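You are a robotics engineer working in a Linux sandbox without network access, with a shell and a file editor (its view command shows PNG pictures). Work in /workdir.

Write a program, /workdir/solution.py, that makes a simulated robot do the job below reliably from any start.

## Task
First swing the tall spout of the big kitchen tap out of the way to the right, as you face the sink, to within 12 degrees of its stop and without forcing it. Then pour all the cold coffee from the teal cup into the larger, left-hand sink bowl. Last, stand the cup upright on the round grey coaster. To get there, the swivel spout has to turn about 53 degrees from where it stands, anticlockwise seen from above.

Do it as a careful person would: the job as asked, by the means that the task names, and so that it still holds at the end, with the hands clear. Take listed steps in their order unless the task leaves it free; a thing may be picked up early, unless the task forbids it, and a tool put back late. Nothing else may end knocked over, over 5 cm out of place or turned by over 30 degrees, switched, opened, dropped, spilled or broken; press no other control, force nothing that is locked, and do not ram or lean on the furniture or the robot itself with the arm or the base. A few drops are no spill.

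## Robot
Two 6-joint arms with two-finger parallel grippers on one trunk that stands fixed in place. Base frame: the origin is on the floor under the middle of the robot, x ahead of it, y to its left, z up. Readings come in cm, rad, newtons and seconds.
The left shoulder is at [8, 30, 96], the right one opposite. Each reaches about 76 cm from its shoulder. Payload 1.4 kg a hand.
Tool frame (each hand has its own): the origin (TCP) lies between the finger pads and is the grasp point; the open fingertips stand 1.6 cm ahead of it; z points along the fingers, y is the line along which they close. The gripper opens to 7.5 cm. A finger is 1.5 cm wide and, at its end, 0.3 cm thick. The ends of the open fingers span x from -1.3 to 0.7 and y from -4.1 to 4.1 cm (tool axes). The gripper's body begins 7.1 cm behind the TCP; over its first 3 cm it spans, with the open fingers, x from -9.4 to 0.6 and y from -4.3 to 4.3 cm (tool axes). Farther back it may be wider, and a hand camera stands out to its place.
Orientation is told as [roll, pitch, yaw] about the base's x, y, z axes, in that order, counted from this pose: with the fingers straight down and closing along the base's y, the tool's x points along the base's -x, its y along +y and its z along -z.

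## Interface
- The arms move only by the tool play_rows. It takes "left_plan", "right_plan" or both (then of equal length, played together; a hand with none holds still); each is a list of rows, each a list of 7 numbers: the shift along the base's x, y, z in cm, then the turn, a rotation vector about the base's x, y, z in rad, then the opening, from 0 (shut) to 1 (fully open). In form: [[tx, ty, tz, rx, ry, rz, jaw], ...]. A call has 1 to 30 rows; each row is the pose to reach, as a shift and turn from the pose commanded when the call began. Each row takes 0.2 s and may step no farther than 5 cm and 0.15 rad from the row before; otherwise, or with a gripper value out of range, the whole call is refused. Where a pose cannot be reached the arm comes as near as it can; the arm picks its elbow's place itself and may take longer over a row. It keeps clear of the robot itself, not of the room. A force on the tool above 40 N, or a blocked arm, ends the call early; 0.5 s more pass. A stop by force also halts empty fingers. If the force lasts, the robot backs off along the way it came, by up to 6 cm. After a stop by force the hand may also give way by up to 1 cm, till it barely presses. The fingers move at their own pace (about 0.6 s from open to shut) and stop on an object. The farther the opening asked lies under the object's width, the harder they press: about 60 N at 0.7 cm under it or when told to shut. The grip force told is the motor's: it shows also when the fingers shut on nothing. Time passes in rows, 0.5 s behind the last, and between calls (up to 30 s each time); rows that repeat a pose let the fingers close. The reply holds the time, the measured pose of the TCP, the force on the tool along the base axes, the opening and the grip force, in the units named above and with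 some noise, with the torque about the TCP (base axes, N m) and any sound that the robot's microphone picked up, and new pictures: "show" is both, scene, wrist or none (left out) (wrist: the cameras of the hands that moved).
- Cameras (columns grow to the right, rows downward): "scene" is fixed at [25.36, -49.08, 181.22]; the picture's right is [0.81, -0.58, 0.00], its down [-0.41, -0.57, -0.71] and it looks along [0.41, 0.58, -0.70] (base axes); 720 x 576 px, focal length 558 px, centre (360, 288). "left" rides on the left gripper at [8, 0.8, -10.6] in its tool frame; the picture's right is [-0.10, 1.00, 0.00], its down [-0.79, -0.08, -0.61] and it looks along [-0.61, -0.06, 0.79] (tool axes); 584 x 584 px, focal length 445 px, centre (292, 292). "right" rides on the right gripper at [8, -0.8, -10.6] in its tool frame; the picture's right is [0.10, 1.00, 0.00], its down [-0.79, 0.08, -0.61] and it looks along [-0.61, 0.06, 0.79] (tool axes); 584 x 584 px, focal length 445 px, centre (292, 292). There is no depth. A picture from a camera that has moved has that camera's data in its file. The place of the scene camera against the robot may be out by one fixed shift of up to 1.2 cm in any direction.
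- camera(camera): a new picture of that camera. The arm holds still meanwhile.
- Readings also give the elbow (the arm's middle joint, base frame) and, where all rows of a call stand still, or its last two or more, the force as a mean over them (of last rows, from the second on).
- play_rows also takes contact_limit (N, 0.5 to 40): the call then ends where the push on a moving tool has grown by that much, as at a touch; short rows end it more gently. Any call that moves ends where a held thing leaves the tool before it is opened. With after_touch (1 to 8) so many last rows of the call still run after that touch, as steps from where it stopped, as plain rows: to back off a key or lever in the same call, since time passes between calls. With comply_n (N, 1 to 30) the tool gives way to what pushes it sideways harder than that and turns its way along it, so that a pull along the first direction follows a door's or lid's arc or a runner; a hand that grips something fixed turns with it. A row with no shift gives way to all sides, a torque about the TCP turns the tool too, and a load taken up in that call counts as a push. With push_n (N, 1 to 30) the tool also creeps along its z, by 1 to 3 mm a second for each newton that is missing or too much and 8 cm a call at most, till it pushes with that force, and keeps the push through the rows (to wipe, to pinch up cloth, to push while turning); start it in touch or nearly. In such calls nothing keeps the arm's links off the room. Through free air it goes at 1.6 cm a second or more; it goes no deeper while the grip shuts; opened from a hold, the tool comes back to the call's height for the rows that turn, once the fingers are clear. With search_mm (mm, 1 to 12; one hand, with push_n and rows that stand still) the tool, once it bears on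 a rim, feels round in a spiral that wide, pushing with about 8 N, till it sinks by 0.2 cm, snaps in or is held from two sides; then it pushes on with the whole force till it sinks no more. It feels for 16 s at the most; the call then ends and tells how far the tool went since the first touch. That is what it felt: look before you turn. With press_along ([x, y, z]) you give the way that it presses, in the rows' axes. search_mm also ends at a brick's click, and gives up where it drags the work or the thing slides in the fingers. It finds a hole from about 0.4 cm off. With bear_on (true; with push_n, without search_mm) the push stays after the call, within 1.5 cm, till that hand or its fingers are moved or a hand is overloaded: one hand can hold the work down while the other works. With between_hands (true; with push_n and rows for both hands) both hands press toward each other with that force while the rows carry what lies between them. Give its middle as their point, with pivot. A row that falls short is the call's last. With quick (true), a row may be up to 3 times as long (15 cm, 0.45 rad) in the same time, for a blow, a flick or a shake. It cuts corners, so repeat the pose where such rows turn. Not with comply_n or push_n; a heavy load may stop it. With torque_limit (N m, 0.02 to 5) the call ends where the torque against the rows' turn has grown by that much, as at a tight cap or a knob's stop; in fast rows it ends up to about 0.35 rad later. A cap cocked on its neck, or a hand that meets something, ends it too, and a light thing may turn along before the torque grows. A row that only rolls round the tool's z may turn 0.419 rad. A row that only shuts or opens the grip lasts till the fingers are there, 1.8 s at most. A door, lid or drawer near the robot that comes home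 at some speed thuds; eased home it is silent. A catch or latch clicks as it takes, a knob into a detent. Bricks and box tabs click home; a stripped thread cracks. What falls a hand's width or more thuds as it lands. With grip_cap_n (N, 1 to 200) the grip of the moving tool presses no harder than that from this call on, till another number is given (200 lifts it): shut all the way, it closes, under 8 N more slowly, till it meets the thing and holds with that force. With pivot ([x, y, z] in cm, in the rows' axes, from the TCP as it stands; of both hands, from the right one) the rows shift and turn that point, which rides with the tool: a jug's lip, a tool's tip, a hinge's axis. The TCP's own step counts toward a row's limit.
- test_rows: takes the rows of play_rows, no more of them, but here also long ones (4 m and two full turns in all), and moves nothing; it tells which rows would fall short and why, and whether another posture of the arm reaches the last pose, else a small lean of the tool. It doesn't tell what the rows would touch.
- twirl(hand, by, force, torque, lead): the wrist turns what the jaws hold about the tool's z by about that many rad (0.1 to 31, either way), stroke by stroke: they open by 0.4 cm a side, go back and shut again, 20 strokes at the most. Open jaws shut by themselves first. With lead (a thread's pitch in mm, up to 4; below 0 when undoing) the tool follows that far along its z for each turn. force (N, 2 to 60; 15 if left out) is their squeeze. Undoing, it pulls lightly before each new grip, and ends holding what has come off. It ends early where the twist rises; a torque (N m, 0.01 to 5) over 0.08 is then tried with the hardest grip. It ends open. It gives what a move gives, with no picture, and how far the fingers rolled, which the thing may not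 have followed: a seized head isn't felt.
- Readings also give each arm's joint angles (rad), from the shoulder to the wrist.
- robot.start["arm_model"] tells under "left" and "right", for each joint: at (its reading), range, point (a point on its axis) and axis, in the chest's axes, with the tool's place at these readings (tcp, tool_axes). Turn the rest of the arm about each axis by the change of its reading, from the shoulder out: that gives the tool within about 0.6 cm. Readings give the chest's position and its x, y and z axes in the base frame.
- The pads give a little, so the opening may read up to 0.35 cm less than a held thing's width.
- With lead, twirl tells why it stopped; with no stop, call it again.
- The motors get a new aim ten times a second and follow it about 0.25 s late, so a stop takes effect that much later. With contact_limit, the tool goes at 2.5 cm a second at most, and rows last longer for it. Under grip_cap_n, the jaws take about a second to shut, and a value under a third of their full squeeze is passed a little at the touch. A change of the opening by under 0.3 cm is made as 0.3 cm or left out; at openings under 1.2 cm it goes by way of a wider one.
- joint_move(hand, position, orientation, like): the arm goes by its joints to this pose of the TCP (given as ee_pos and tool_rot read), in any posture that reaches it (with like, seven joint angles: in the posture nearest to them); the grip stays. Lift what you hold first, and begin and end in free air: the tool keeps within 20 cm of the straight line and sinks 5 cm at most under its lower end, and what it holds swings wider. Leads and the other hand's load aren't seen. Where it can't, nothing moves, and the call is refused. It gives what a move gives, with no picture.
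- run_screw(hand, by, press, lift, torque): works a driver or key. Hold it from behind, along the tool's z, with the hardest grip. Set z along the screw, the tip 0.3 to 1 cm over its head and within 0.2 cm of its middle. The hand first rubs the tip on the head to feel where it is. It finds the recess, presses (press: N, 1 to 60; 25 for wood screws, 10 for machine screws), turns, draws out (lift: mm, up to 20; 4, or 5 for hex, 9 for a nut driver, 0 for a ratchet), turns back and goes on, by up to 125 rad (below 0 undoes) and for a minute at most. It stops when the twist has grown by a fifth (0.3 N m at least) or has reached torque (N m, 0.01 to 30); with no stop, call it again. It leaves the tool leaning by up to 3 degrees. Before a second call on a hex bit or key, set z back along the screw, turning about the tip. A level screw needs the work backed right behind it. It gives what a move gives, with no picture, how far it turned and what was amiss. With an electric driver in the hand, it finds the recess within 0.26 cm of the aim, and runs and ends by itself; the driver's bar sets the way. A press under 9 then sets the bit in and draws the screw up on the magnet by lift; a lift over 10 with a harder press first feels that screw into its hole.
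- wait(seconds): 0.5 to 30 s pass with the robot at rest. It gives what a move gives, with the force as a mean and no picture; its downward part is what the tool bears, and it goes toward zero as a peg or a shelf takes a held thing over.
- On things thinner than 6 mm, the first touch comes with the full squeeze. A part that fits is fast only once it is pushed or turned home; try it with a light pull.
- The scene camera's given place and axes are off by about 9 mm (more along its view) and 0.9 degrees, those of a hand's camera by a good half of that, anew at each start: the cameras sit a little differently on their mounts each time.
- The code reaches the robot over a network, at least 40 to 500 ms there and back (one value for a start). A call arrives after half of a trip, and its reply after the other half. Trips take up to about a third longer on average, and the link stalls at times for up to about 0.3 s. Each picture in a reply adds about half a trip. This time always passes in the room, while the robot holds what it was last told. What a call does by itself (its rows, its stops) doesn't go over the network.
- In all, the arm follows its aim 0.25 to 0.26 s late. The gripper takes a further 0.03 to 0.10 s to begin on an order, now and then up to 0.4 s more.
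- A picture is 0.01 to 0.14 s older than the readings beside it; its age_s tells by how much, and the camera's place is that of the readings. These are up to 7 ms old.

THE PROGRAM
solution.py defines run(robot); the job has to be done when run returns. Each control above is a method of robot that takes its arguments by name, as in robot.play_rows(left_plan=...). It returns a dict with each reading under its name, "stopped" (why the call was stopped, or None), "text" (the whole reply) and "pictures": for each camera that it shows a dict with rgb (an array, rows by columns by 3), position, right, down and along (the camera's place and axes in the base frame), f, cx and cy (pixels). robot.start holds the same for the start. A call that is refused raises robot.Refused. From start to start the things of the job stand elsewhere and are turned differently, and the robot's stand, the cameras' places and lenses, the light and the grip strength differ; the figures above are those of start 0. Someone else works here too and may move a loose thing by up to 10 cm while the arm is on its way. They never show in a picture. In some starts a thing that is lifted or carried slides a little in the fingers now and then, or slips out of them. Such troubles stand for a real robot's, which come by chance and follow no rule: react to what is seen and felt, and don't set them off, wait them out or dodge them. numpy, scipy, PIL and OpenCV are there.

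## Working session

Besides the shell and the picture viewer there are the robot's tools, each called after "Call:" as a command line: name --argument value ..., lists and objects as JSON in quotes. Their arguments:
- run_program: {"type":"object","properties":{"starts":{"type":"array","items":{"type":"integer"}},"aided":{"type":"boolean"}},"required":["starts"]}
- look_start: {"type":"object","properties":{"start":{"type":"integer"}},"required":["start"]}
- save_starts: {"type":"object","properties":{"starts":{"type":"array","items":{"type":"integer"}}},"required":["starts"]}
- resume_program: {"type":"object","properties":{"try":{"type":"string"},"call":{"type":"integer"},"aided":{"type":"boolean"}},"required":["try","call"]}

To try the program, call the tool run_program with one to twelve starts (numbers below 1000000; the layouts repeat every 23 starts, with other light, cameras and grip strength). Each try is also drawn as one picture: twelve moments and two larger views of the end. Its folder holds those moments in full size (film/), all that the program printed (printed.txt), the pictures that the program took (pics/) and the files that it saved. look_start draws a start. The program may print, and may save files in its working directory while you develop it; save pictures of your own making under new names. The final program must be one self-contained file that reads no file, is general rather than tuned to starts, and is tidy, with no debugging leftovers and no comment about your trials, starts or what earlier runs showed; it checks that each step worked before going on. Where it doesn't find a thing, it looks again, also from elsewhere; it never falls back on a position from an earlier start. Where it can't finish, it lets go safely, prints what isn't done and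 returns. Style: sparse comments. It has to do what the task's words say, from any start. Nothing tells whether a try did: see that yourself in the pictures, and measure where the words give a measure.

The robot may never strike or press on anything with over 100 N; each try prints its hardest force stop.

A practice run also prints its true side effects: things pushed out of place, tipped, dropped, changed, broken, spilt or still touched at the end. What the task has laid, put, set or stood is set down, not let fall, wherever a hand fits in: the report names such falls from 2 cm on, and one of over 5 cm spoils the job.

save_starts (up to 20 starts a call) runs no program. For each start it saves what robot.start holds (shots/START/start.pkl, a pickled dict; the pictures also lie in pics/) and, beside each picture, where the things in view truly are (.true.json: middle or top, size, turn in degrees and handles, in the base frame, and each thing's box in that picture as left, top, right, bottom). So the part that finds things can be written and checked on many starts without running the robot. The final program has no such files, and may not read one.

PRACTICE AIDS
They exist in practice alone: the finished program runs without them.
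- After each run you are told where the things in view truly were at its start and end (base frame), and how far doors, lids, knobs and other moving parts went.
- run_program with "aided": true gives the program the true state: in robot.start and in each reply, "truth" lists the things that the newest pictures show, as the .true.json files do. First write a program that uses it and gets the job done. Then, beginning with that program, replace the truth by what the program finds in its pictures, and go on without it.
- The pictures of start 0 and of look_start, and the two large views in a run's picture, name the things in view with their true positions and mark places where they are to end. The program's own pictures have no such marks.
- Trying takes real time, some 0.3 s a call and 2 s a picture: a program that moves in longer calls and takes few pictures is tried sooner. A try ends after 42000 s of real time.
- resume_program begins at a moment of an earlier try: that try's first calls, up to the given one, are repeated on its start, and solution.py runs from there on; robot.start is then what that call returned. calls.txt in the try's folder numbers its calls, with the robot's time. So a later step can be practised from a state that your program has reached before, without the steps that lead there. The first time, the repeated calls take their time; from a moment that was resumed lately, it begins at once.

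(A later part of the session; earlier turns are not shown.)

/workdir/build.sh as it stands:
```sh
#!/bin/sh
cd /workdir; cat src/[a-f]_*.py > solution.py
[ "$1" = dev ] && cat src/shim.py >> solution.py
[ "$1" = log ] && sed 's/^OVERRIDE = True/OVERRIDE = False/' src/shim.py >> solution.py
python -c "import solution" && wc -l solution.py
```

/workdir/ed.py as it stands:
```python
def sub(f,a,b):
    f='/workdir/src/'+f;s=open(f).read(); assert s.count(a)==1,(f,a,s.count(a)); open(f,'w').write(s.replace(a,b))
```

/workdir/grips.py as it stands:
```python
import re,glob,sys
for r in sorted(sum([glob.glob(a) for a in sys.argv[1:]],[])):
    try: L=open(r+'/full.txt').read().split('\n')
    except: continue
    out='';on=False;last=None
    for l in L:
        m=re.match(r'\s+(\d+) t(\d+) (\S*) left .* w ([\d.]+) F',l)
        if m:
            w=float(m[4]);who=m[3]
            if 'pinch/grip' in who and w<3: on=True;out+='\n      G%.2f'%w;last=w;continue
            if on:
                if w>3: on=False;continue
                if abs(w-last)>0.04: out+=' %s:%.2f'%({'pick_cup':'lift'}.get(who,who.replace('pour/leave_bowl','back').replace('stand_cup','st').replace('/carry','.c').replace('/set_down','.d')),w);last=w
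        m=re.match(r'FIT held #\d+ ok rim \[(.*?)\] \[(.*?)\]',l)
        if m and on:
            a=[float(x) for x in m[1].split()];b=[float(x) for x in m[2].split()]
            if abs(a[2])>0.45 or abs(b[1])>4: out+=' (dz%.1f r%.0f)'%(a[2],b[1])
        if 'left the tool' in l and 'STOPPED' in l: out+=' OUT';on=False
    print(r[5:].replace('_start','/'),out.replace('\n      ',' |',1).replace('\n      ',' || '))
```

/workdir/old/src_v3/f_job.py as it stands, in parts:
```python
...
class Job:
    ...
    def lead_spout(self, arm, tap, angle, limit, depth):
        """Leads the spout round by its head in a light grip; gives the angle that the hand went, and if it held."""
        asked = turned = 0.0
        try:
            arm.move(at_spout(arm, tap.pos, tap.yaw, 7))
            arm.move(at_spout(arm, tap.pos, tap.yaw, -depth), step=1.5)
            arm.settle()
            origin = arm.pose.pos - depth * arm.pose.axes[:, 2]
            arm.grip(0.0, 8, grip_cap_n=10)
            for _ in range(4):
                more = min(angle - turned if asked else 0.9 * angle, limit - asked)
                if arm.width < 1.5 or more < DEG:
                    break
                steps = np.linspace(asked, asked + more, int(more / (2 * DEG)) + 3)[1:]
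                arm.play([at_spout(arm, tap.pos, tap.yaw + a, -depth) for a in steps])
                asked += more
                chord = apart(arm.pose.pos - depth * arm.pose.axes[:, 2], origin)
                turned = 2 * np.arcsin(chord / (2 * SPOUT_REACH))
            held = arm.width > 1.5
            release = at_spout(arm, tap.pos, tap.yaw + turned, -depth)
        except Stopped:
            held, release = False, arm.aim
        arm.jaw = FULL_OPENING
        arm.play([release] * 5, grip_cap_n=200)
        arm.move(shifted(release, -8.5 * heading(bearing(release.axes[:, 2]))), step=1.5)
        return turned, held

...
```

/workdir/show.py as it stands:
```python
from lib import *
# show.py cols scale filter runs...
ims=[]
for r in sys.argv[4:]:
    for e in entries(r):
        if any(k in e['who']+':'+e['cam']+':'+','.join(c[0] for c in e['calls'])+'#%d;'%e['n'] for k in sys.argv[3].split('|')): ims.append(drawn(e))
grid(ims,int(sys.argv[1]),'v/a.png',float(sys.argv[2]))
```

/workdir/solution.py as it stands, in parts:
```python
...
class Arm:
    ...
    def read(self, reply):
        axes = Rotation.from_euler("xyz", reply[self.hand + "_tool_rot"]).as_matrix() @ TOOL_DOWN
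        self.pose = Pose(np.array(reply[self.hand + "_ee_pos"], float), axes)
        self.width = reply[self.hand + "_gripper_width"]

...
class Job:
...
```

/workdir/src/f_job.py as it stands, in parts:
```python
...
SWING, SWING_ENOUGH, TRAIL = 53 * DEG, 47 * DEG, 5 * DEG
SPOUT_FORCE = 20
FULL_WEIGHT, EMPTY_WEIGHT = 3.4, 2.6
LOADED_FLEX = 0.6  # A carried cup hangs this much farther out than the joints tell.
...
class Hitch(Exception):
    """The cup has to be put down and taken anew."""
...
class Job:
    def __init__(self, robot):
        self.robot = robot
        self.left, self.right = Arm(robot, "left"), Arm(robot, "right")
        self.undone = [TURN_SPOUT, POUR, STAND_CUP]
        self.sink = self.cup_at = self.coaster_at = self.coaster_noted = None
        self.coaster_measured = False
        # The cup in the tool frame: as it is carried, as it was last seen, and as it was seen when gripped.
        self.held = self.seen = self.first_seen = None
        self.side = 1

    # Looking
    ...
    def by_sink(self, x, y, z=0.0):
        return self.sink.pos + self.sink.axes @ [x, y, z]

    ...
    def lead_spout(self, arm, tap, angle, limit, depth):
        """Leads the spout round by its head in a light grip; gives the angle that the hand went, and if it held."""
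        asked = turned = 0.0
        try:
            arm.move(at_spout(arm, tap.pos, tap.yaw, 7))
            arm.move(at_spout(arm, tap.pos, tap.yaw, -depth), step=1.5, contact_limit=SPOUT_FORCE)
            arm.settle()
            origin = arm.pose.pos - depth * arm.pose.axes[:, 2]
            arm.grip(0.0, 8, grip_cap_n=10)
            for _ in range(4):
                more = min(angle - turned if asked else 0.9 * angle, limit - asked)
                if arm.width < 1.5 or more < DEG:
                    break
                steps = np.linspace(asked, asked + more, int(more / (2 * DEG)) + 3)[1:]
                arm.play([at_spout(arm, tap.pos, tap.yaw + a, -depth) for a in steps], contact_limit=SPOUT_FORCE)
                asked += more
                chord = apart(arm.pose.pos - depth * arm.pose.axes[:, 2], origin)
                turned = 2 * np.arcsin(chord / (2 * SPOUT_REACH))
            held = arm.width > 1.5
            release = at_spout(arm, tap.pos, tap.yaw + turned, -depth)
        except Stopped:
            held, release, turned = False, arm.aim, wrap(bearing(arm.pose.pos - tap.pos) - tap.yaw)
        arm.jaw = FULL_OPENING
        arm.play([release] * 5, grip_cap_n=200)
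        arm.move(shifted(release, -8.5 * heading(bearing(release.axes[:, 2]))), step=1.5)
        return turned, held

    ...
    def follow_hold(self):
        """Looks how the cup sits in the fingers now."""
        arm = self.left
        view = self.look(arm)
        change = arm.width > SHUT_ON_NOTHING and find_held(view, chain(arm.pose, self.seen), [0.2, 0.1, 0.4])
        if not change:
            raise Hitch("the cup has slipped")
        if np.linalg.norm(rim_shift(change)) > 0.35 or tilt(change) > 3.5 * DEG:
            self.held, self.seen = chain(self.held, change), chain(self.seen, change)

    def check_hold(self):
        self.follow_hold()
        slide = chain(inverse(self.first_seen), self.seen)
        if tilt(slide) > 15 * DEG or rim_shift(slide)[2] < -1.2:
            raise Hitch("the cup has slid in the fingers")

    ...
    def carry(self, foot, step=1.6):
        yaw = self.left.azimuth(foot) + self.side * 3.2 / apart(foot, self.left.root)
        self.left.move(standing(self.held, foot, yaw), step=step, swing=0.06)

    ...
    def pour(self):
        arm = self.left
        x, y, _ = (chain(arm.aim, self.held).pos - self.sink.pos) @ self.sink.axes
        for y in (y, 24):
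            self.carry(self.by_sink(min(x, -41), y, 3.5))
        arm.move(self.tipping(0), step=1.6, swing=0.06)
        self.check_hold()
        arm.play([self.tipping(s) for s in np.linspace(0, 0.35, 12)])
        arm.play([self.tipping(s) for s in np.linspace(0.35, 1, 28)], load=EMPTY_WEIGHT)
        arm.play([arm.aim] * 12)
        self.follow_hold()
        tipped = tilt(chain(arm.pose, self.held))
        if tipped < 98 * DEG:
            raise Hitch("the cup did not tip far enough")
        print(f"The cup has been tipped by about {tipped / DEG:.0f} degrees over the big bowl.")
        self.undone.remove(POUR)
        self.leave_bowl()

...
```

View /workdir/v/a.png

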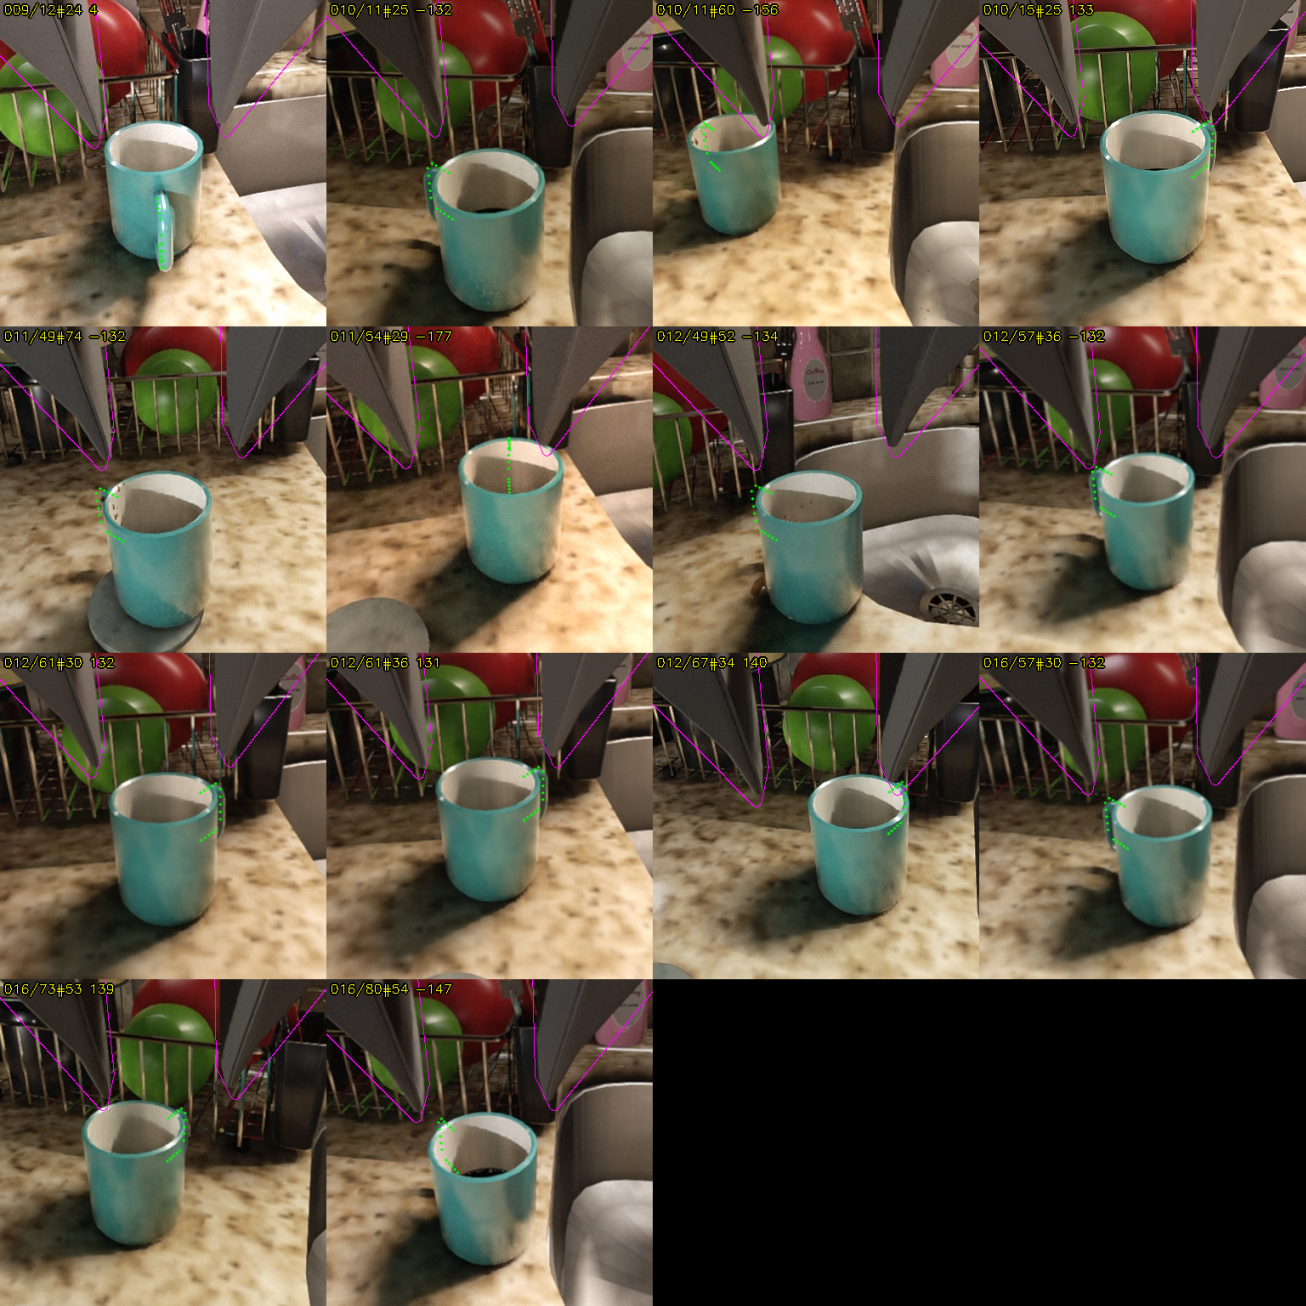

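```bash
cd /workdir && python - <<'EOF'
from ed import sub
sub('f_job.py',''' for a in steps], contact_limit=SPOUT_FORCE)
''',''' for a in steps])
''')
sub('f_job.py','step=1.5, contact_limit=SPOUT_FORCE)','step=1.5, contact_limit=25)')
sub('f_job.py','SPOUT_FORCE = 20\n','')
sub('f_job.py','''        self.side = 1
''','''        self.side, self.seen_width = 1, 0.0
''')
sub('f_job.py','''            raise Hitch("the cup has slipped")
''','''            raise Hitch("the cup has slipped")
        self.seen_width = arm.width
''')
sub('f_job.py','''        for y in (y, 24):
            self.carry(self.by_sink(min(x, -41), y, 3.5))
''','''        for y in sorted({y, min(y, 35), 24}, reverse=True):
            self.carry(self.by_sink(min(x, -41), y, 3.5))
            if arm.width < self.seen_width - 0.1:
                self.check_hold()
''')
EOF
./build.sh log; for r in runs/016_*; do echo $r; grep -E "FIT tap" $r/full.txt | sed 's/pos.*skew/skew/' | cut -c1-150; done; python show.py 5 0.5 'left:tap' runs/016_start80 runs/016_start57
```

```text
1238 solution.py
runs/016_start57
FIT tap #7 scene ok skew [-0.4 -0.3 -0.1] edges 0.47 fill 0.71 yawerr -0.1 now -35.0 ERR [-0.84  0.51 -0.39]
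FIT tap #9 right ok skew [-3.4  2.6 -0.5] edges 0.51 fill 0.77 yawerr 0.3 now -35.0 ERR [-1.12  0.38  1.54]
FIT tap #11 right ok skew [-3.1  3.1 -0. ] edges 0.55 fill 0.66 yawerr 0.9 now -35.0 ERR [-0.86 -0.09  1.67]
FIT tap #20 right ok skew [-2.6  3.3 -0.3] edges 0.76 fill 0.61 yawerr 0.3 now 17.6 ERR [-0.7   0.39  1.39]
runs/016_start67
FIT tap #7 scene ok skew [ 0.6 -0.5 -0.1] edges 0.48 fill 0.82 yawerr 0.8 now -35.0 ERR [ 3.39 -2.68 -0.15]
FIT tap #9 right ok skew [-2.4 -0.9 -1.9] edges 0.59 fill 0.65 yawerr 0.1 now -35.0 ERR [-0.18 -0.41 -0.25]
FIT tap #11 right ok skew [-2.4 -0.8 -1.1] edges 0.53 fill 0.65 yawerr 0.6 now -35.0 ERR [ 0.14 -0.1  -0.11]
FIT tap #19 right ok skew [-2.4 -1.  -0.7] edges 0.58 fill 0.68 yawerr 0.3 now -34.6 ERR [-0.12  0.19 -0.21]
FIT tap #21 right ok skew [-2.2 -0.7 -0.3] edges 0.53 fill 0.62 yawerr 0.9 now -34.6 ERR [ 0.11 -0.11 -0.1 ]
FIT tap #29 right ok skew [-2.4 -1.  -0.6] edges 0.57 fill 0.69 yawerr 0.8 now -34.3 ERR [-0.5  -0.02 -0.25]
FIT tap #31 right ok skew [-2.  -0.8 -0.2] edges 0.52 fill 0.64 yawerr 1.1 now -34.3 ERR [ 0.04 -0.11 -0.12]
FIT tap #40 right ok skew [-2.7 -0.6 -0.6] edges 0.74 fill 0.70 yawerr 0.7 now 16.3 ERR [-0.31  0.2  -0.18]
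runs/016_start68
FIT tap #6 scene ok skew [-0.2  0.1 -0.1] edges 0.59 fill 0.72 yawerr -0.0 now -35.0 ERR [ 1.53 -1.1  -0.15]
FIT tap #8 right ok skew [ 3.5  2.  -1.4] edges 0.70 fill 0.76 yawerr 0.5 now -35.0 ERR [-0.05  0.22  0.09]
FIT tap #10 right ok skew [ 3.6  2.2 -0.3] edges 0.72 fill 0.67 yawerr 0.7 now -35.0 ERR [0.1  0.23 0.27]
FIT tap #19 right ok skew [ 4.2  1.4 -0.5] edges 0.64 fill 0.78 yawerr 1.3 now 15.6 ERR [-0.    0.17 -0.02]
runs/016_start69
FIT tap #7 scene ok skew [-0.8  0.4  0.1] edges 0.56 fill 0.57 yawerr 0.0 now -35.0 ERR [-0.02 -0.3   0.28]
FIT tap #9 right ok skew [ 2.  -1.8 -1.2] edges 0.64 fill 0.71 yawerr 1.7 now -35.0 ERR [-0.01  0.11 -1.18]
FIT tap #11 right ok skew [ 2.2 -1.4 -0.1] edges 0.71 fill 0.67 yawerr 2.1 now -35.0 ERR [ 0.84 -0.15 -1.15]
FIT tap #20 right ok skew [ 1.3 -2.  -0.7] edges 0.64 fill 0.76 yawerr 2.1 now 13.6 ERR [ 0.58  0.17 -1.14]
runs/016_start73
FIT tap #7 scene ok skew [ 0.8  0.6 -0. ] edges 0.49 fill 0.73 yawerr 0.6 now -35.0 ERR [-0.53 -1.15  0.16]
FIT tap #9 right ok skew [ 0.9  3.7 -0.6] edges 0.56 fill 0.69 yawerr -0.2 now -35.0 ERR [-0.39  0.42  0.8 ]
FIT tap #11 right ok skew [0.9 3.5 0.6] edges 0.58 fill 0.63 yawerr -0.8 now -35.0 ERR [0.24 0.57 1.29]
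FIT tap #19 right ok skew [ 0.7  3.6 -0.5] edges 0.57 fill 0.68 yawerr -0.3 now -34.5 ERR [-0.29  0.38  0.95]
FIT tap #21 right ok skew [0.8 3.8 0.1] edges 0.56 fill 0.64 yawerr -0.1 now -34.5 ERR [0.09 0.11 1.19]
FIT tap #29 right ok skew [ 0.9  3.7 -0.6] edges 0.59 fill 0.68 yawerr -0.4 now -33.6 ERR [-0.37  0.39  0.92]
FIT tap #31 right ok skew [0.9 3.8 0.1] edges 0.56 fill 0.65 yawerr -0.1 now -33.6 ERR [0.09 0.14 1.16]
FIT tap #43 right ok skew [ 1.9  3.  -0.5] edges 0.78 fill 0.66 yawerr -0.2 now 17.3 ERR [-0.32  0.22  0.81]
runs/016_start80
FIT tap #7 scene ok skew [ 0.  -0.3 -0. ] edges 0.49 fill 0.73 yawerr -0.2 now -35.0 ERR [ 0.12 -0.79 -0.2 ]
FIT tap #9 right ok skew [-3.7  2.6 -0.9] edges 0.53 fill 0.67 yawerr -0.8 now -35.0 ERR [-0.58  0.56  1.36]
FIT tap #11 right ok skew [-3.5  2.6 -0.6] edges 0.57 fill 0.63 yawerr -0.0 now -35.0 ERR [-0.56  0.16  1.79]
FIT tap #20 right ok skew [-2.6  3.2 -0.5] edges 0.77 fill 0.64 yawerr 0.1 now 17.3 ERR [-0.55  0.31  1.34]Traceback (most recent call last):
  File "/workdir/show.py", line 7, in <module>
    grid(ims,int(sys.argv[1]),'v/a.png',float(sys.argv[2]))
    ~~~~^^^^^^^^^^^^^^^^^^^^^^^^^^^^^^^^^^^^^^^^^^^^^^^^^^^
  File "/workdir/lib.py", line 13, in grid
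    H=max(i.shape[0] for i in ims);W=max(i.shape[1] for i in ims)
ValueError: max() iterable argument is empty
```

```bash
cd /workdir && ./build.sh log && cat >> solution.py <<'EOF'


_plan = Job.plan_swing
Job.plan_swing = lambda self, arm, tap, angle: (0.0, 0.0) if arm is self.right else _plan(self, arm, tap, angle)
EOF
cp -r src old/src_v4
```

```text
1238 solution.py
```

Call:
run_program --starts '[80,73,67]' --aided true

```text
start 80: the program ran to its end; ended at 153 s after 65 calls; force stops 0; side effects: none; picture: runs/017_start80/film.png
truly, at the start (base frame, cm): swivel spout middle [79.0, 11.3, 113.7], turned to -35.0 degrees (shut -49.0, open 21.0); teal coffee cup middle [49.2, 46.5, 95.8], turned 63.0 degrees; sink middle [59.3, 18.4, 77.5], turned -90.0 degrees; slate coaster middle [33.4, 58.8, 91.8], turned -86.0 degrees; blue sponge middle [55.0, -3.7, 88.9]; sink stopper middle [51.0, 27.0, 69.4], turned -90.0 degrees; fork middle [63.8, 39.8, 102.6], turned -90.0 degrees; fork middle [62.3, 42.7, 102.4], turned 90.0 degrees; fork middle [65.3, 39.9, 102.5], turned -90.0 degrees; disposer plate middle [56.7, -19.3, 59.4], turned to 0.0 degrees (shut 0.0, open 360.0); pink rag middle [43.9, -49.1, 92.2], its own corners [[47.6, -37.6, 92.0], [56.3, -46.9, 91.8], [44.2, -62.6, 91.9], [30.7, -48.0, 91.9]], 86% lying open; dessert spoon middle [67.7, -38.4, 100.8], turned 93.0 degrees; red serving spoon middle [66.7, 43.5, 106.4], turned 103.0 degrees; dessert spoon middle [69.1, -38.4, 100.8], turned 94.0 degrees; green bowl middle [65.1, 57.1, 99.6], turned -91.0 degrees; red bowl middle [72.9, 55.6, 102.4], turned -94.0 degrees
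truly, at the end (base frame, cm): swivel spout middle [80.7, 4.3, 113.7], turned to 14.6 degrees (shut -49.0, open 21.0); teal coffee cup middle [33.7, 60.8, 96.4], turned 77.0 degrees; sink middle [59.3, 18.4, 77.5], turned -90.0 degrees; slate coaster middle [33.4, 58.8, 91.8], turned -86.0 degrees; pink rag middle [43.9, -49.1, 92.2], its own corners [[47.6, -37.6, 92.0], [56.3, -46.9, 91.8], [44.2, -62.6, 91.9], [30.7, -48.0, 91.9]], 86% lying open; fork middle [62.3, 42.7, 102.4], turned 90.0 degrees; fork middle [63.8, 39.8, 102.6], turned -90.0 degrees; dessert spoon middle [64.8, -38.4, 100.8], turned 92.0 degrees; fork middle [65.3, 39.9, 102.5], turned -90.0 degrees; dessert spoon middle [66.2, -38.4, 100.8], turned 93.0 degrees; dessert spoon middle [67.7, -38.4, 100.8], turned 93.0 degrees; red serving spoon middle [66.7, 43.5, 106.4], turned 103.0 degrees; blue sponge middle [55.0, -3.7, 88.9]; dessert spoon middle [69.1, -38.4, 100.8], turned 94.0 degrees
truly, parts that move: swivel spout turns from -49 (shut) to 21 (open) degrees: -35 at the start, -35 to 14.6 on the way, 14.6 at the end; disposer plate turns from 0 (shut) to 360 (open) degrees: 0 at the start, 0 to 0 on the way, 0 at the end; counter soap pump slides from 0 (shut) to 13 (open) mm: -0 at the start, -0 to -0 on the way, -0 at the end; cutlery drawer slides from 0 (shut) to 445 (open) mm: 0 at the start, 0 to 0 on the way, 0 at the end; tap lever turns from 0 (shut) to 48 (open) degrees: 0 at the start, 0 to 0 on the way, 0 at the end; hand soap pump slides from 0 (shut) to 12 (open) mm: -0 at the start, -0 to -0 on the way, -0 at the end; filter tap lever turns from 0 (shut) to 50 (open) degrees: -0 at the start, -0 to -0 on the way, -0 at the end
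The spout has been swung by about 49 degrees.
The cup has been tipped by about 111 degrees over the big bowl.
The cup stands on the coaster.

start 73: the program ran to its end; ended at 237 s after 109 calls; force stops 0; side effects: none; picture: runs/017_start73/film.png
truly, at the start (base frame, cm): swivel spout middle [79.0, 11.3, 113.7], turned to -35.0 degrees (shut -49.0, open 21.0); teal coffee cup middle [50.8, 52.4, 95.8], turned -16.0 degrees; sink middle [59.3, 18.4, 77.5], turned -90.0 degrees; slate coaster middle [35.6, 52.0, 91.8], turned 69.0 degrees; blue sponge middle [55.0, -3.7, 88.9]; sink stopper middle [51.0, 27.0, 69.4], turned -90.0 degrees; fork middle [63.8, 39.8, 102.6], turned -90.0 degrees; fork middle [62.3, 42.7, 102.4], turned 90.0 degrees; fork middle [65.3, 39.9, 102.5], turned -90.0 degrees; dessert spoon middle [64.8, -38.4, 100.8], turned 92.0 degrees; dessert spoon middle [66.2, -38.4, 100.8], turned 93.0 degrees; disposer plate middle [56.7, -19.3, 59.4], turned to 0.0 degrees (shut 0.0, open 360.0); pink rag middle [43.9, -49.1, 92.2], its own corners [[47.6, -37.6, 92.0], [56.3, -46.9, 91.8], [44.2, -62.6, 91.9], [30.7, -48.0, 91.9]], 86% lying open; dessert spoon middle [67.7, -38.4, 100.8], turned 93.0 degrees; red serving spoon middle [66.7, 43.5, 106.4], turned 103.0 degrees; dessert spoon middle [69.1, -38.4, 100.8], turned 94.0 degrees
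truly, at the end (base frame, cm): swivel spout middle [80.7, 4.4, 113.7], turned to 13.9 degrees (shut -49.0, open 21.0); teal coffee cup middle [37.9, 51.9, 96.4], turned -4.0 degrees; sink middle [59.3, 18.4, 77.5], turned -90.0 degrees; slate coaster middle [35.6, 52.0, 91.8], turned 69.0 degrees; pink rag middle [43.9, -49.1, 92.2], its own corners [[47.6, -37.6, 92.0], [56.3, -46.9, 91.8], [44.2, -62.6, 91.9], [30.7, -48.0, 91.9]], 86% lying open; fork middle [62.3, 42.7, 102.4], turned 90.0 degrees; fork middle [63.8, 39.8, 102.6], turned -90.0 degrees; dessert spoon middle [64.8, -38.4, 100.8], turned 92.0 degrees; fork middle [65.3, 39.9, 102.5], turned -90.0 degrees; dessert spoon middle [66.2, -38.4, 100.8], turned 93.0 degrees; clean sign magnet middle [30.3, -50.5, 72.5], turned -90.0 degrees; dessert spoon middle [67.7, -38.4, 100.8], turned 93.0 degrees; red serving spoon middle [66.7, 43.5, 106.4], turned 103.0 degrees; blue sponge middle [55.0, -3.7, 88.9]; dessert spoon middle [69.1, -38.4, 100.8], turned 94.0 degrees
truly, parts that move: swivel spout turns from -49 (shut) to 21 (open) degrees: -35 at the start, -35.3 to 13.9 on the way, 13.9 at the end; disposer plate turns from 0 (shut) to 360 (open) degrees: 0 at the start, 0 to 0 on the way, 0 at the end; cutlery drawer slides from 0 (shut) to 445 (open) mm: 0 at the start, 0 to 0 on the way, 0 at the end; tap lever turns from 0 (shut) to 48 (open) degrees: 0 at the start, 0 to 0 on the way, 0 at the end; hand soap pump slides from 0 (shut) to 12 (open) mm: -0 at the start, -0 to -0 on the way, -0 at the end; counter soap pump slides from 0 (shut) to 13 (open) mm: -0 at the start, -0 to -0 on the way, -0 at the end; filter tap lever turns from 0 (shut) to 50 (open) degrees: -0 at the start, -0 to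 -0 on the way, -0 at the end
The spout has been swung by about 49 degrees.
Taking the cup anew: the cup has slid in the fingers
   STOPPED 44 stopped in row 4 (left hand): the held thing left the tool; the commanded pose is now the measured one
Taking the cup anew: stopped in row 4 (left hand): the held thing left the tool; the commanded pose is now the measured one
Taking the cup anew: the cup has slid in the fingers
The cup has been tipped by about 110 degrees over the big bowl.
The cup stands on the coaster.

start 67: the program ran to its end; ended at 168 s after 67 calls; force stops 0; side effects: none; picture: runs/017_start67/film.png
truly, at the start (base frame, cm): swivel spout middle [79.0, 11.3, 113.7], turned to -35.0 degrees (shut -49.0, open 21.0); teal coffee cup middle [50.2, 48.1, 95.8], turned -24.0 degrees; sink middle [59.3, 18.4, 77.5], turned -90.0 degrees; slate coaster middle [33.1, 59.7, 91.8], turned -178.0 degrees; blue sponge middle [55.0, -3.7, 88.9]; sink stopper middle [51.0, 27.0, 69.4], turned -90.0 degrees; fork middle [63.8, 39.8, 102.6], turned -90.0 degrees; fork middle [62.3, 42.7, 102.4], turned 90.0 degrees; fork middle [65.3, 39.9, 102.5], turned -90.0 degrees; dessert spoon middle [64.8, -38.4, 100.8], turned 92.0 degrees; disposer plate middle [56.7, -19.3, 59.4], turned to 0.0 degrees (shut 0.0, open 360.0); dessert spoon middle [66.2, -38.4, 100.8], turned 93.0 degrees; red serving spoon middle [66.7, 43.5, 106.4], turned 103.0 degrees; pink rag middle [43.9, -49.1, 92.2], its own corners [[47.6, -37.6, 92.0], [56.3, -46.9, 91.8], [44.2, -62.6, 91.9], [30.7, -48.0, 91.9]], 86% lying open; dessert spoon middle [67.7, -38.4, 100.8], turned 93.0 degrees; dessert spoon middle [69.1, -38.4, 100.8], turned 94.0 degrees
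truly, at the end (base frame, cm): swivel spout middle [81.0, 4.0, 113.7], turned to 17.2 degrees (shut -49.0, open 21.0); teal coffee cup middle [34.3, 59.4, 96.4], turned -1.0 degrees; sink middle [59.3, 18.4, 77.5], turned -90.0 degrees; slate coaster middle [33.1, 59.7, 91.8], turned -178.0 degrees; pink rag middle [43.9, -49.1, 92.2], its own corners [[47.6, -37.6, 92.0], [56.3, -46.9, 91.8], [44.2, -62.6, 91.9], [30.7, -48.0, 91.9]], 86% lying open; fork middle [62.3, 42.7, 102.4], turned 90.0 degrees; fork middle [63.8, 39.8, 102.6], turned -90.0 degrees; dessert spoon middle [64.8, -38.4, 100.8], turned 92.0 degrees; fork middle [65.3, 39.9, 102.5], turned -90.0 degrees; dessert spoon middle [66.2, -38.4, 100.8], turned 93.0 degrees; clean sign magnet middle [30.3, -50.5, 72.5], turned -90.0 degrees; dessert spoon middle [67.7, -38.4, 100.8], turned 93.0 degrees; red serving spoon middle [66.7, 43.5, 106.4], turned 103.0 degrees; blue sponge middle [55.0, -3.7, 88.9]; dessert spoon middle [69.1, -38.4, 100.8], turned 94.0 degrees
truly, parts that move: swivel spout turns from -49 (shut) to 21 (open) degrees: -35 at the start, -35 to 17.2 on the way, 17.2 at the end; disposer plate turns from 0 (shut) to 360 (open) degrees: 0 at the start, 0 to 0 on the way, 0 at the end; cutlery drawer slides from 0 (shut) to 445 (open) mm: 0 at the start, 0 to 0 on the way, 0 at the end; tap lever turns from 0 (shut) to 48 (open) degrees: 0 at the start, 0 to 0 on the way, 0 at the end; hand soap pump slides from 0 (shut) to 12 (open) mm: -0 at the start, -0 to -0 on the way, -0 at the end; counter soap pump slides from 0 (shut) to 13 (open) mm: -0 at the start, -0 to -0 on the way, -0 at the end; filter tap lever turns from 0 (shut) to 50 (open) degrees: -0 at the start, -0 to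 -0 on the way, -0 at the end
The spout has been swung by about 52 degrees.
The cup has been tipped by about 111 degrees over the big bowl.
The cup stands on the coaster.
```

```bash
cd /workdir && python grips.py 'runs/017_*' | cut -c1-330; for r in runs/017_*; do echo $r; grep -E "FIT tap.*left" $r/full.txt | sed 's/pos.*skew/skew/' | cut -c1-150; done; sed 's/ F \[.*trim.*//' runs/017_start73/full.txt | grep -vE "settle|look_at|survey|follow_c|coaster" | cut -c1-130 | awk '/swung by/{p=1} p' | grep -E "held|Taking|STOP|lift|grip|pour|true cup|handle" | head -48
```

```text
017/67  |G1.23 pour:1.18
017/73  |G1.30 lift:0.84 (dz0.0 r18) OUT || G1.12 lift:1.08 pour:0.84 (dz-0.1 r15) || G0.87 (dz-0.2 r4) pour:0.81 back:0.71 (dz-0.1 r6)
017/80  |G0.99 (dz0.5 r6) (dz0.1 r4)
runs/017_start67
FIT tap #12 left ok skew [ 3.7 -6.2 -0. ] edges 0.64 fill 0.72 yawerr -0.5 now -35.0 ERR [ 0.23 -0.11 -1.58]
FIT tap #14 left ok skew [ 2.3 -6.2  0.3] edges 0.57 fill 0.64 yawerr -1.0 now -35.0 ERR [ 0.76 -0.05 -1.99]
FIT tap #23 left ok skew [-0.8 -3.9 -0.5] edges 0.60 fill 0.80 yawerr -1.2 now 17.2 ERR [ 1.22  0.61 -1.67]
runs/017_start73
FIT tap #12 left ok skew [-0.7  0.7 -0.2] edges 0.64 fill 0.73 yawerr 0.1 now -35.0 ERR [ 0.23  0.1  -0.32]
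FIT tap #14 left ok skew [-0.6  1.1 -0. ] edges 0.64 fill 0.66 yawerr 0.3 now -35.0 ERR [ 0.32 -0.13 -0.17]
FIT tap #23 left ok skew [-0.9  1.4 -0.2] edges 0.62 fill 0.71 yawerr 0.6 now 13.9 ERR [-0.06 -0.08  0.16]
runs/017_start80
FIT tap #12 left ok skew [ 1.5 -3.2 -0.6] edges 0.67 fill 0.69 yawerr 0.0 now -35.0 ERR [ 0.4   0.06 -0.76]
FIT tap #14 left ok skew [ 1.3 -3.1 -0.1] edges 0.62 fill 0.64 yawerr 0.1 now -35.0 ERR [ 0.55 -0.   -0.87]
FIT tap #23 left ok skew [ 0.1 -1.5 -0.5] edges 0.61 fill 0.79 yawerr -0.1 now 14.6 ERR [ 0.28  0.57 -0.6 ]
FIT handle 176 ERR -168
FIT held #38 ok rim [0.23 0.42 0.32] [2.  1.7 0. ] edges 0.76 fill 0.89
   39 t92 pick_cup/pinch/grip left [51.4 50.  97.9] err [-0.01  0.09 -0.32] [0.2 0.1 0.3] w 1.3
FIT held #40 ok rim [-0.28  0.01  0.32] [ 0.9  1.7 -0. ] edges 0.74 fill 0.86
   true cup [49.9, 52.0, 98.8] tilt 15 [93.1, 104.4] yaw -25.0 w 0.84 thought 3 off [-1.12 -1.4   0.32]
FIT held #43 ok rim [-0.27  0.11  0.02] [-3.  17.6  0. ] edges 0.73 fill 0.87
Taking the cup anew: the cup has slid in the fingers
   STOPPED 44 stopped in row 4 (left hand): the held thing left the tool; the commanded pose is now the measured one
Taking the cup anew: stopped in row 4 (left hand): the held thing left the tool; the commanded pose is now the measured one
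FIT handle -40 ERR 5
FIT held #52 ok rim [ 0.28 -0.52  0.08] [ 0.2  3.4 -0. ] edges 0.76 fill 0.93
   53 t112 pick_cup/pinch/grip left [48.1 54.7 98.1] err [ 0.17  0.01 -0.05] [-0.1 -0.5 -0.3] w 1.12
FIT held #54 ok rim [ 0.01 -0.03 -0.12] [ 0.4  0.6 -0. ] edges 0.77 fill 0.96
   true cup [48.0, 49.7, 98.3] tilt 1 [94.0, 102.7] yaw -51.0 w 1.08 thought 2 off [-0.14 -0.27  0.34]
FIT held #57 ok rim [-0.1   0.03  0.08] [-0.9  0.2  0.1] edges 0.77 fill 0.92
   58 t119 pour/carry left [ 45.1  54.2 101.3] err [-0.23  0.07 -0.37] [-0.   1.   0.1] w 1.08
   59 t122 pour/carry left [ 45.5  47.8 101.3] err [-0.27  0.13 -0.37] [-0.   0.8  0.3] w 1.08
   60 t125 pour/carry left [ 46.4  36.8 101.3] err [-0.22  0.29 -0.29] [0.  0.2 0.5] w 1.08
   61 t130 pour left [ 63.3  24.3 101.8] err [-0.16  0.22 -0.13] [-0.1  0.3  0.1] w 0.84
   true cup [63.7, 19.9, 99.4] tilt 10 [94.0, 104.7] yaw -69.0 w 0.84 thought 0 off [-1.21 -0.03  0.23]
FIT held #62 ok rim [-0.35 -0.11 -0.11] [ 1.2 15.2 -0.1] edges 0.73 fill 0.99
Taking the cup anew: the cup has slid in the fingers
   69 t153 let_go/set_down/grip left [44.2 48.9 98.4] err [-0.08  0.13  0.04] [ 0.4 -0.1 -0. ] w 4.53
FIT handle -36 ERR 2
FIT held #78 ok rim [-0.62  0.23  0.57] [1.6 1.2 0. ] edges 0.73 fill 0.91
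FIT held #80 ok rim [-0.69  0.12 -0.24] [1.6 0.6 0. ] edges 0.65 fill 0.89
   81 t171 pick_cup/pinch/grip left [45.3 48.8 98.2] err [-0.05  0.03  0.27] [ 0.2  0.4 -0.2] w 0.87
FIT held #82 ok rim [-0.06 -0.04 -0.17] [ 2.9  4.5 -0.1] edges 0.68 fill 0.91
   true cup [46.1, 44.3, 98.6] tilt 3 [94.0, 103.1] yaw -27.0 w 0.87 thought 3 off [-0.65 -0.11  0.31]
FIT held #85 ok rim [ 0.1  -0.07 -0.05] [-1.1 -0.4 -0. ] edges 0.78 fill 0.99
   86 t177 pour/carry left [ 43.6  48.4 101.4] err [-0.01 -0.08 -0.19] [ 0.2  0.5 -0.3] w 0.87
   87 t178 pour/carry left [ 43.6  47.9 101.4] err [ 0.05  0.26 -0.17] [0.2 0.5 0.5] w 0.87
   88 t182 pour/carry left [ 44.5  36.8 101.4] err [-0.34  0.22 -0.25] [0.3 0.8 0.4] w 0.87
   89 t187 pour left [ 63.4  24.3 101.9] err [-0.14  0.14 -0.04] [0.2 0.3 0.2] w 0.87
   true cup [63.5, 20.0, 99.3] tilt 3 [94.7, 103.9] yaw -54.0 w 0.87 thought 0 off [-0.57  0.01  0.41]
FIT held #90 ok rim [ 0.01 -0.09 -0.14] [-1.  1. -0.] edges 0.83 fill 0.97
   91 t191 pour left [ 67.2  22.5 104.7] err [-0.14  0.16 -0.87] [0.2 1.  0.1] w 0.81
   92 t197 pour left [ 63.2  15.5 106.4] err [-0.05  0.18 -0.48] [-0.   0.9 -0. ] w 0.81
   93 t201 pour left [ 63.2  15.5 106.4] err [-0.06  0.16 -0.51] [-0.   0.9 -0. ] w 0.81
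   true cup [66.8, 17.5, 102.1] tilt 108 [94.5, 109.7] yaw -43.0 w 0.81 thought 110 off [-0.4  -0.34  1.81]
FIT held #94 ok rim [ 0.09 -0.14 -0.18] [-1.   1.7 -0.1] edges 0.85 fill 0.95
   95 t207 pour/leave_bowl left [ 63.4  24.3 101.9] err [-0.2   0.1  -1.04] [ 0.3  1.5 -0.3] w 0.71
   96 t212 pour/leave_bowl/carry left [ 43.4  36.8 101.9] err [ 0.    0.05 -0.16] [ 0.1  0.  -0.1] w 0.71
   true cup [45.4, 32.4, 99.4] tilt 9 [94.2, 104.6] yaw -36.0 w 0.71 thought 0 off [-1.07  0.19  0.18]
   true cup [45.4, 32.4, 99.4] tilt 9 [94.2, 104.6] yaw -36.0 w 0.71 thought 0 off [-1.07  0.19  0.18]
FIT held #98 ok rim [-0.08 -0.02 -0.11] [ 0.2  6.4 -0.1] edges 0.77 fill 0.98
   true cup [37.6, 51.9, 98.1] tilt 4 [93.4, 102.7] yaw -4.0 w 0.71 thought 0 off [-0.76 -0.22  0.39]
FIT held #100 ok rim [ 0.03 -0.05 -0.05] [-0.2 -0.2 -0. ] edges 0.69 fill 0.78
```

```bash
cd /workdir && ./build.sh && wc -l solution.py && awk 'length>120' solution.py | head && python -c "import ast;ast.parse(open('solution.py').read())" && grep -n "#" solution.py | head -60
```

```text
1095 solution.py
1095 solution.py
10:# Lengths in cm, angles in rad, forces in N.
56:# ---------------------------------------------------------------- arms
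202:# ---------------------------------------------------------------- shapes
274:# ---------------------------------------------------------------- pictures
574:# ---------------------------------------------------------------- the job
579:LOADED_FLEX = 0.6  # A carried cup hangs this much farther out than the joints tell.
661:        # The cup in the tool frame: as it is carried, as it was last seen, and as it was seen when gripped.
665:    # Looking
713:    # The spout
803:    # Taking the cup
904:    # Pouring
953:    # Setting the cup down
```

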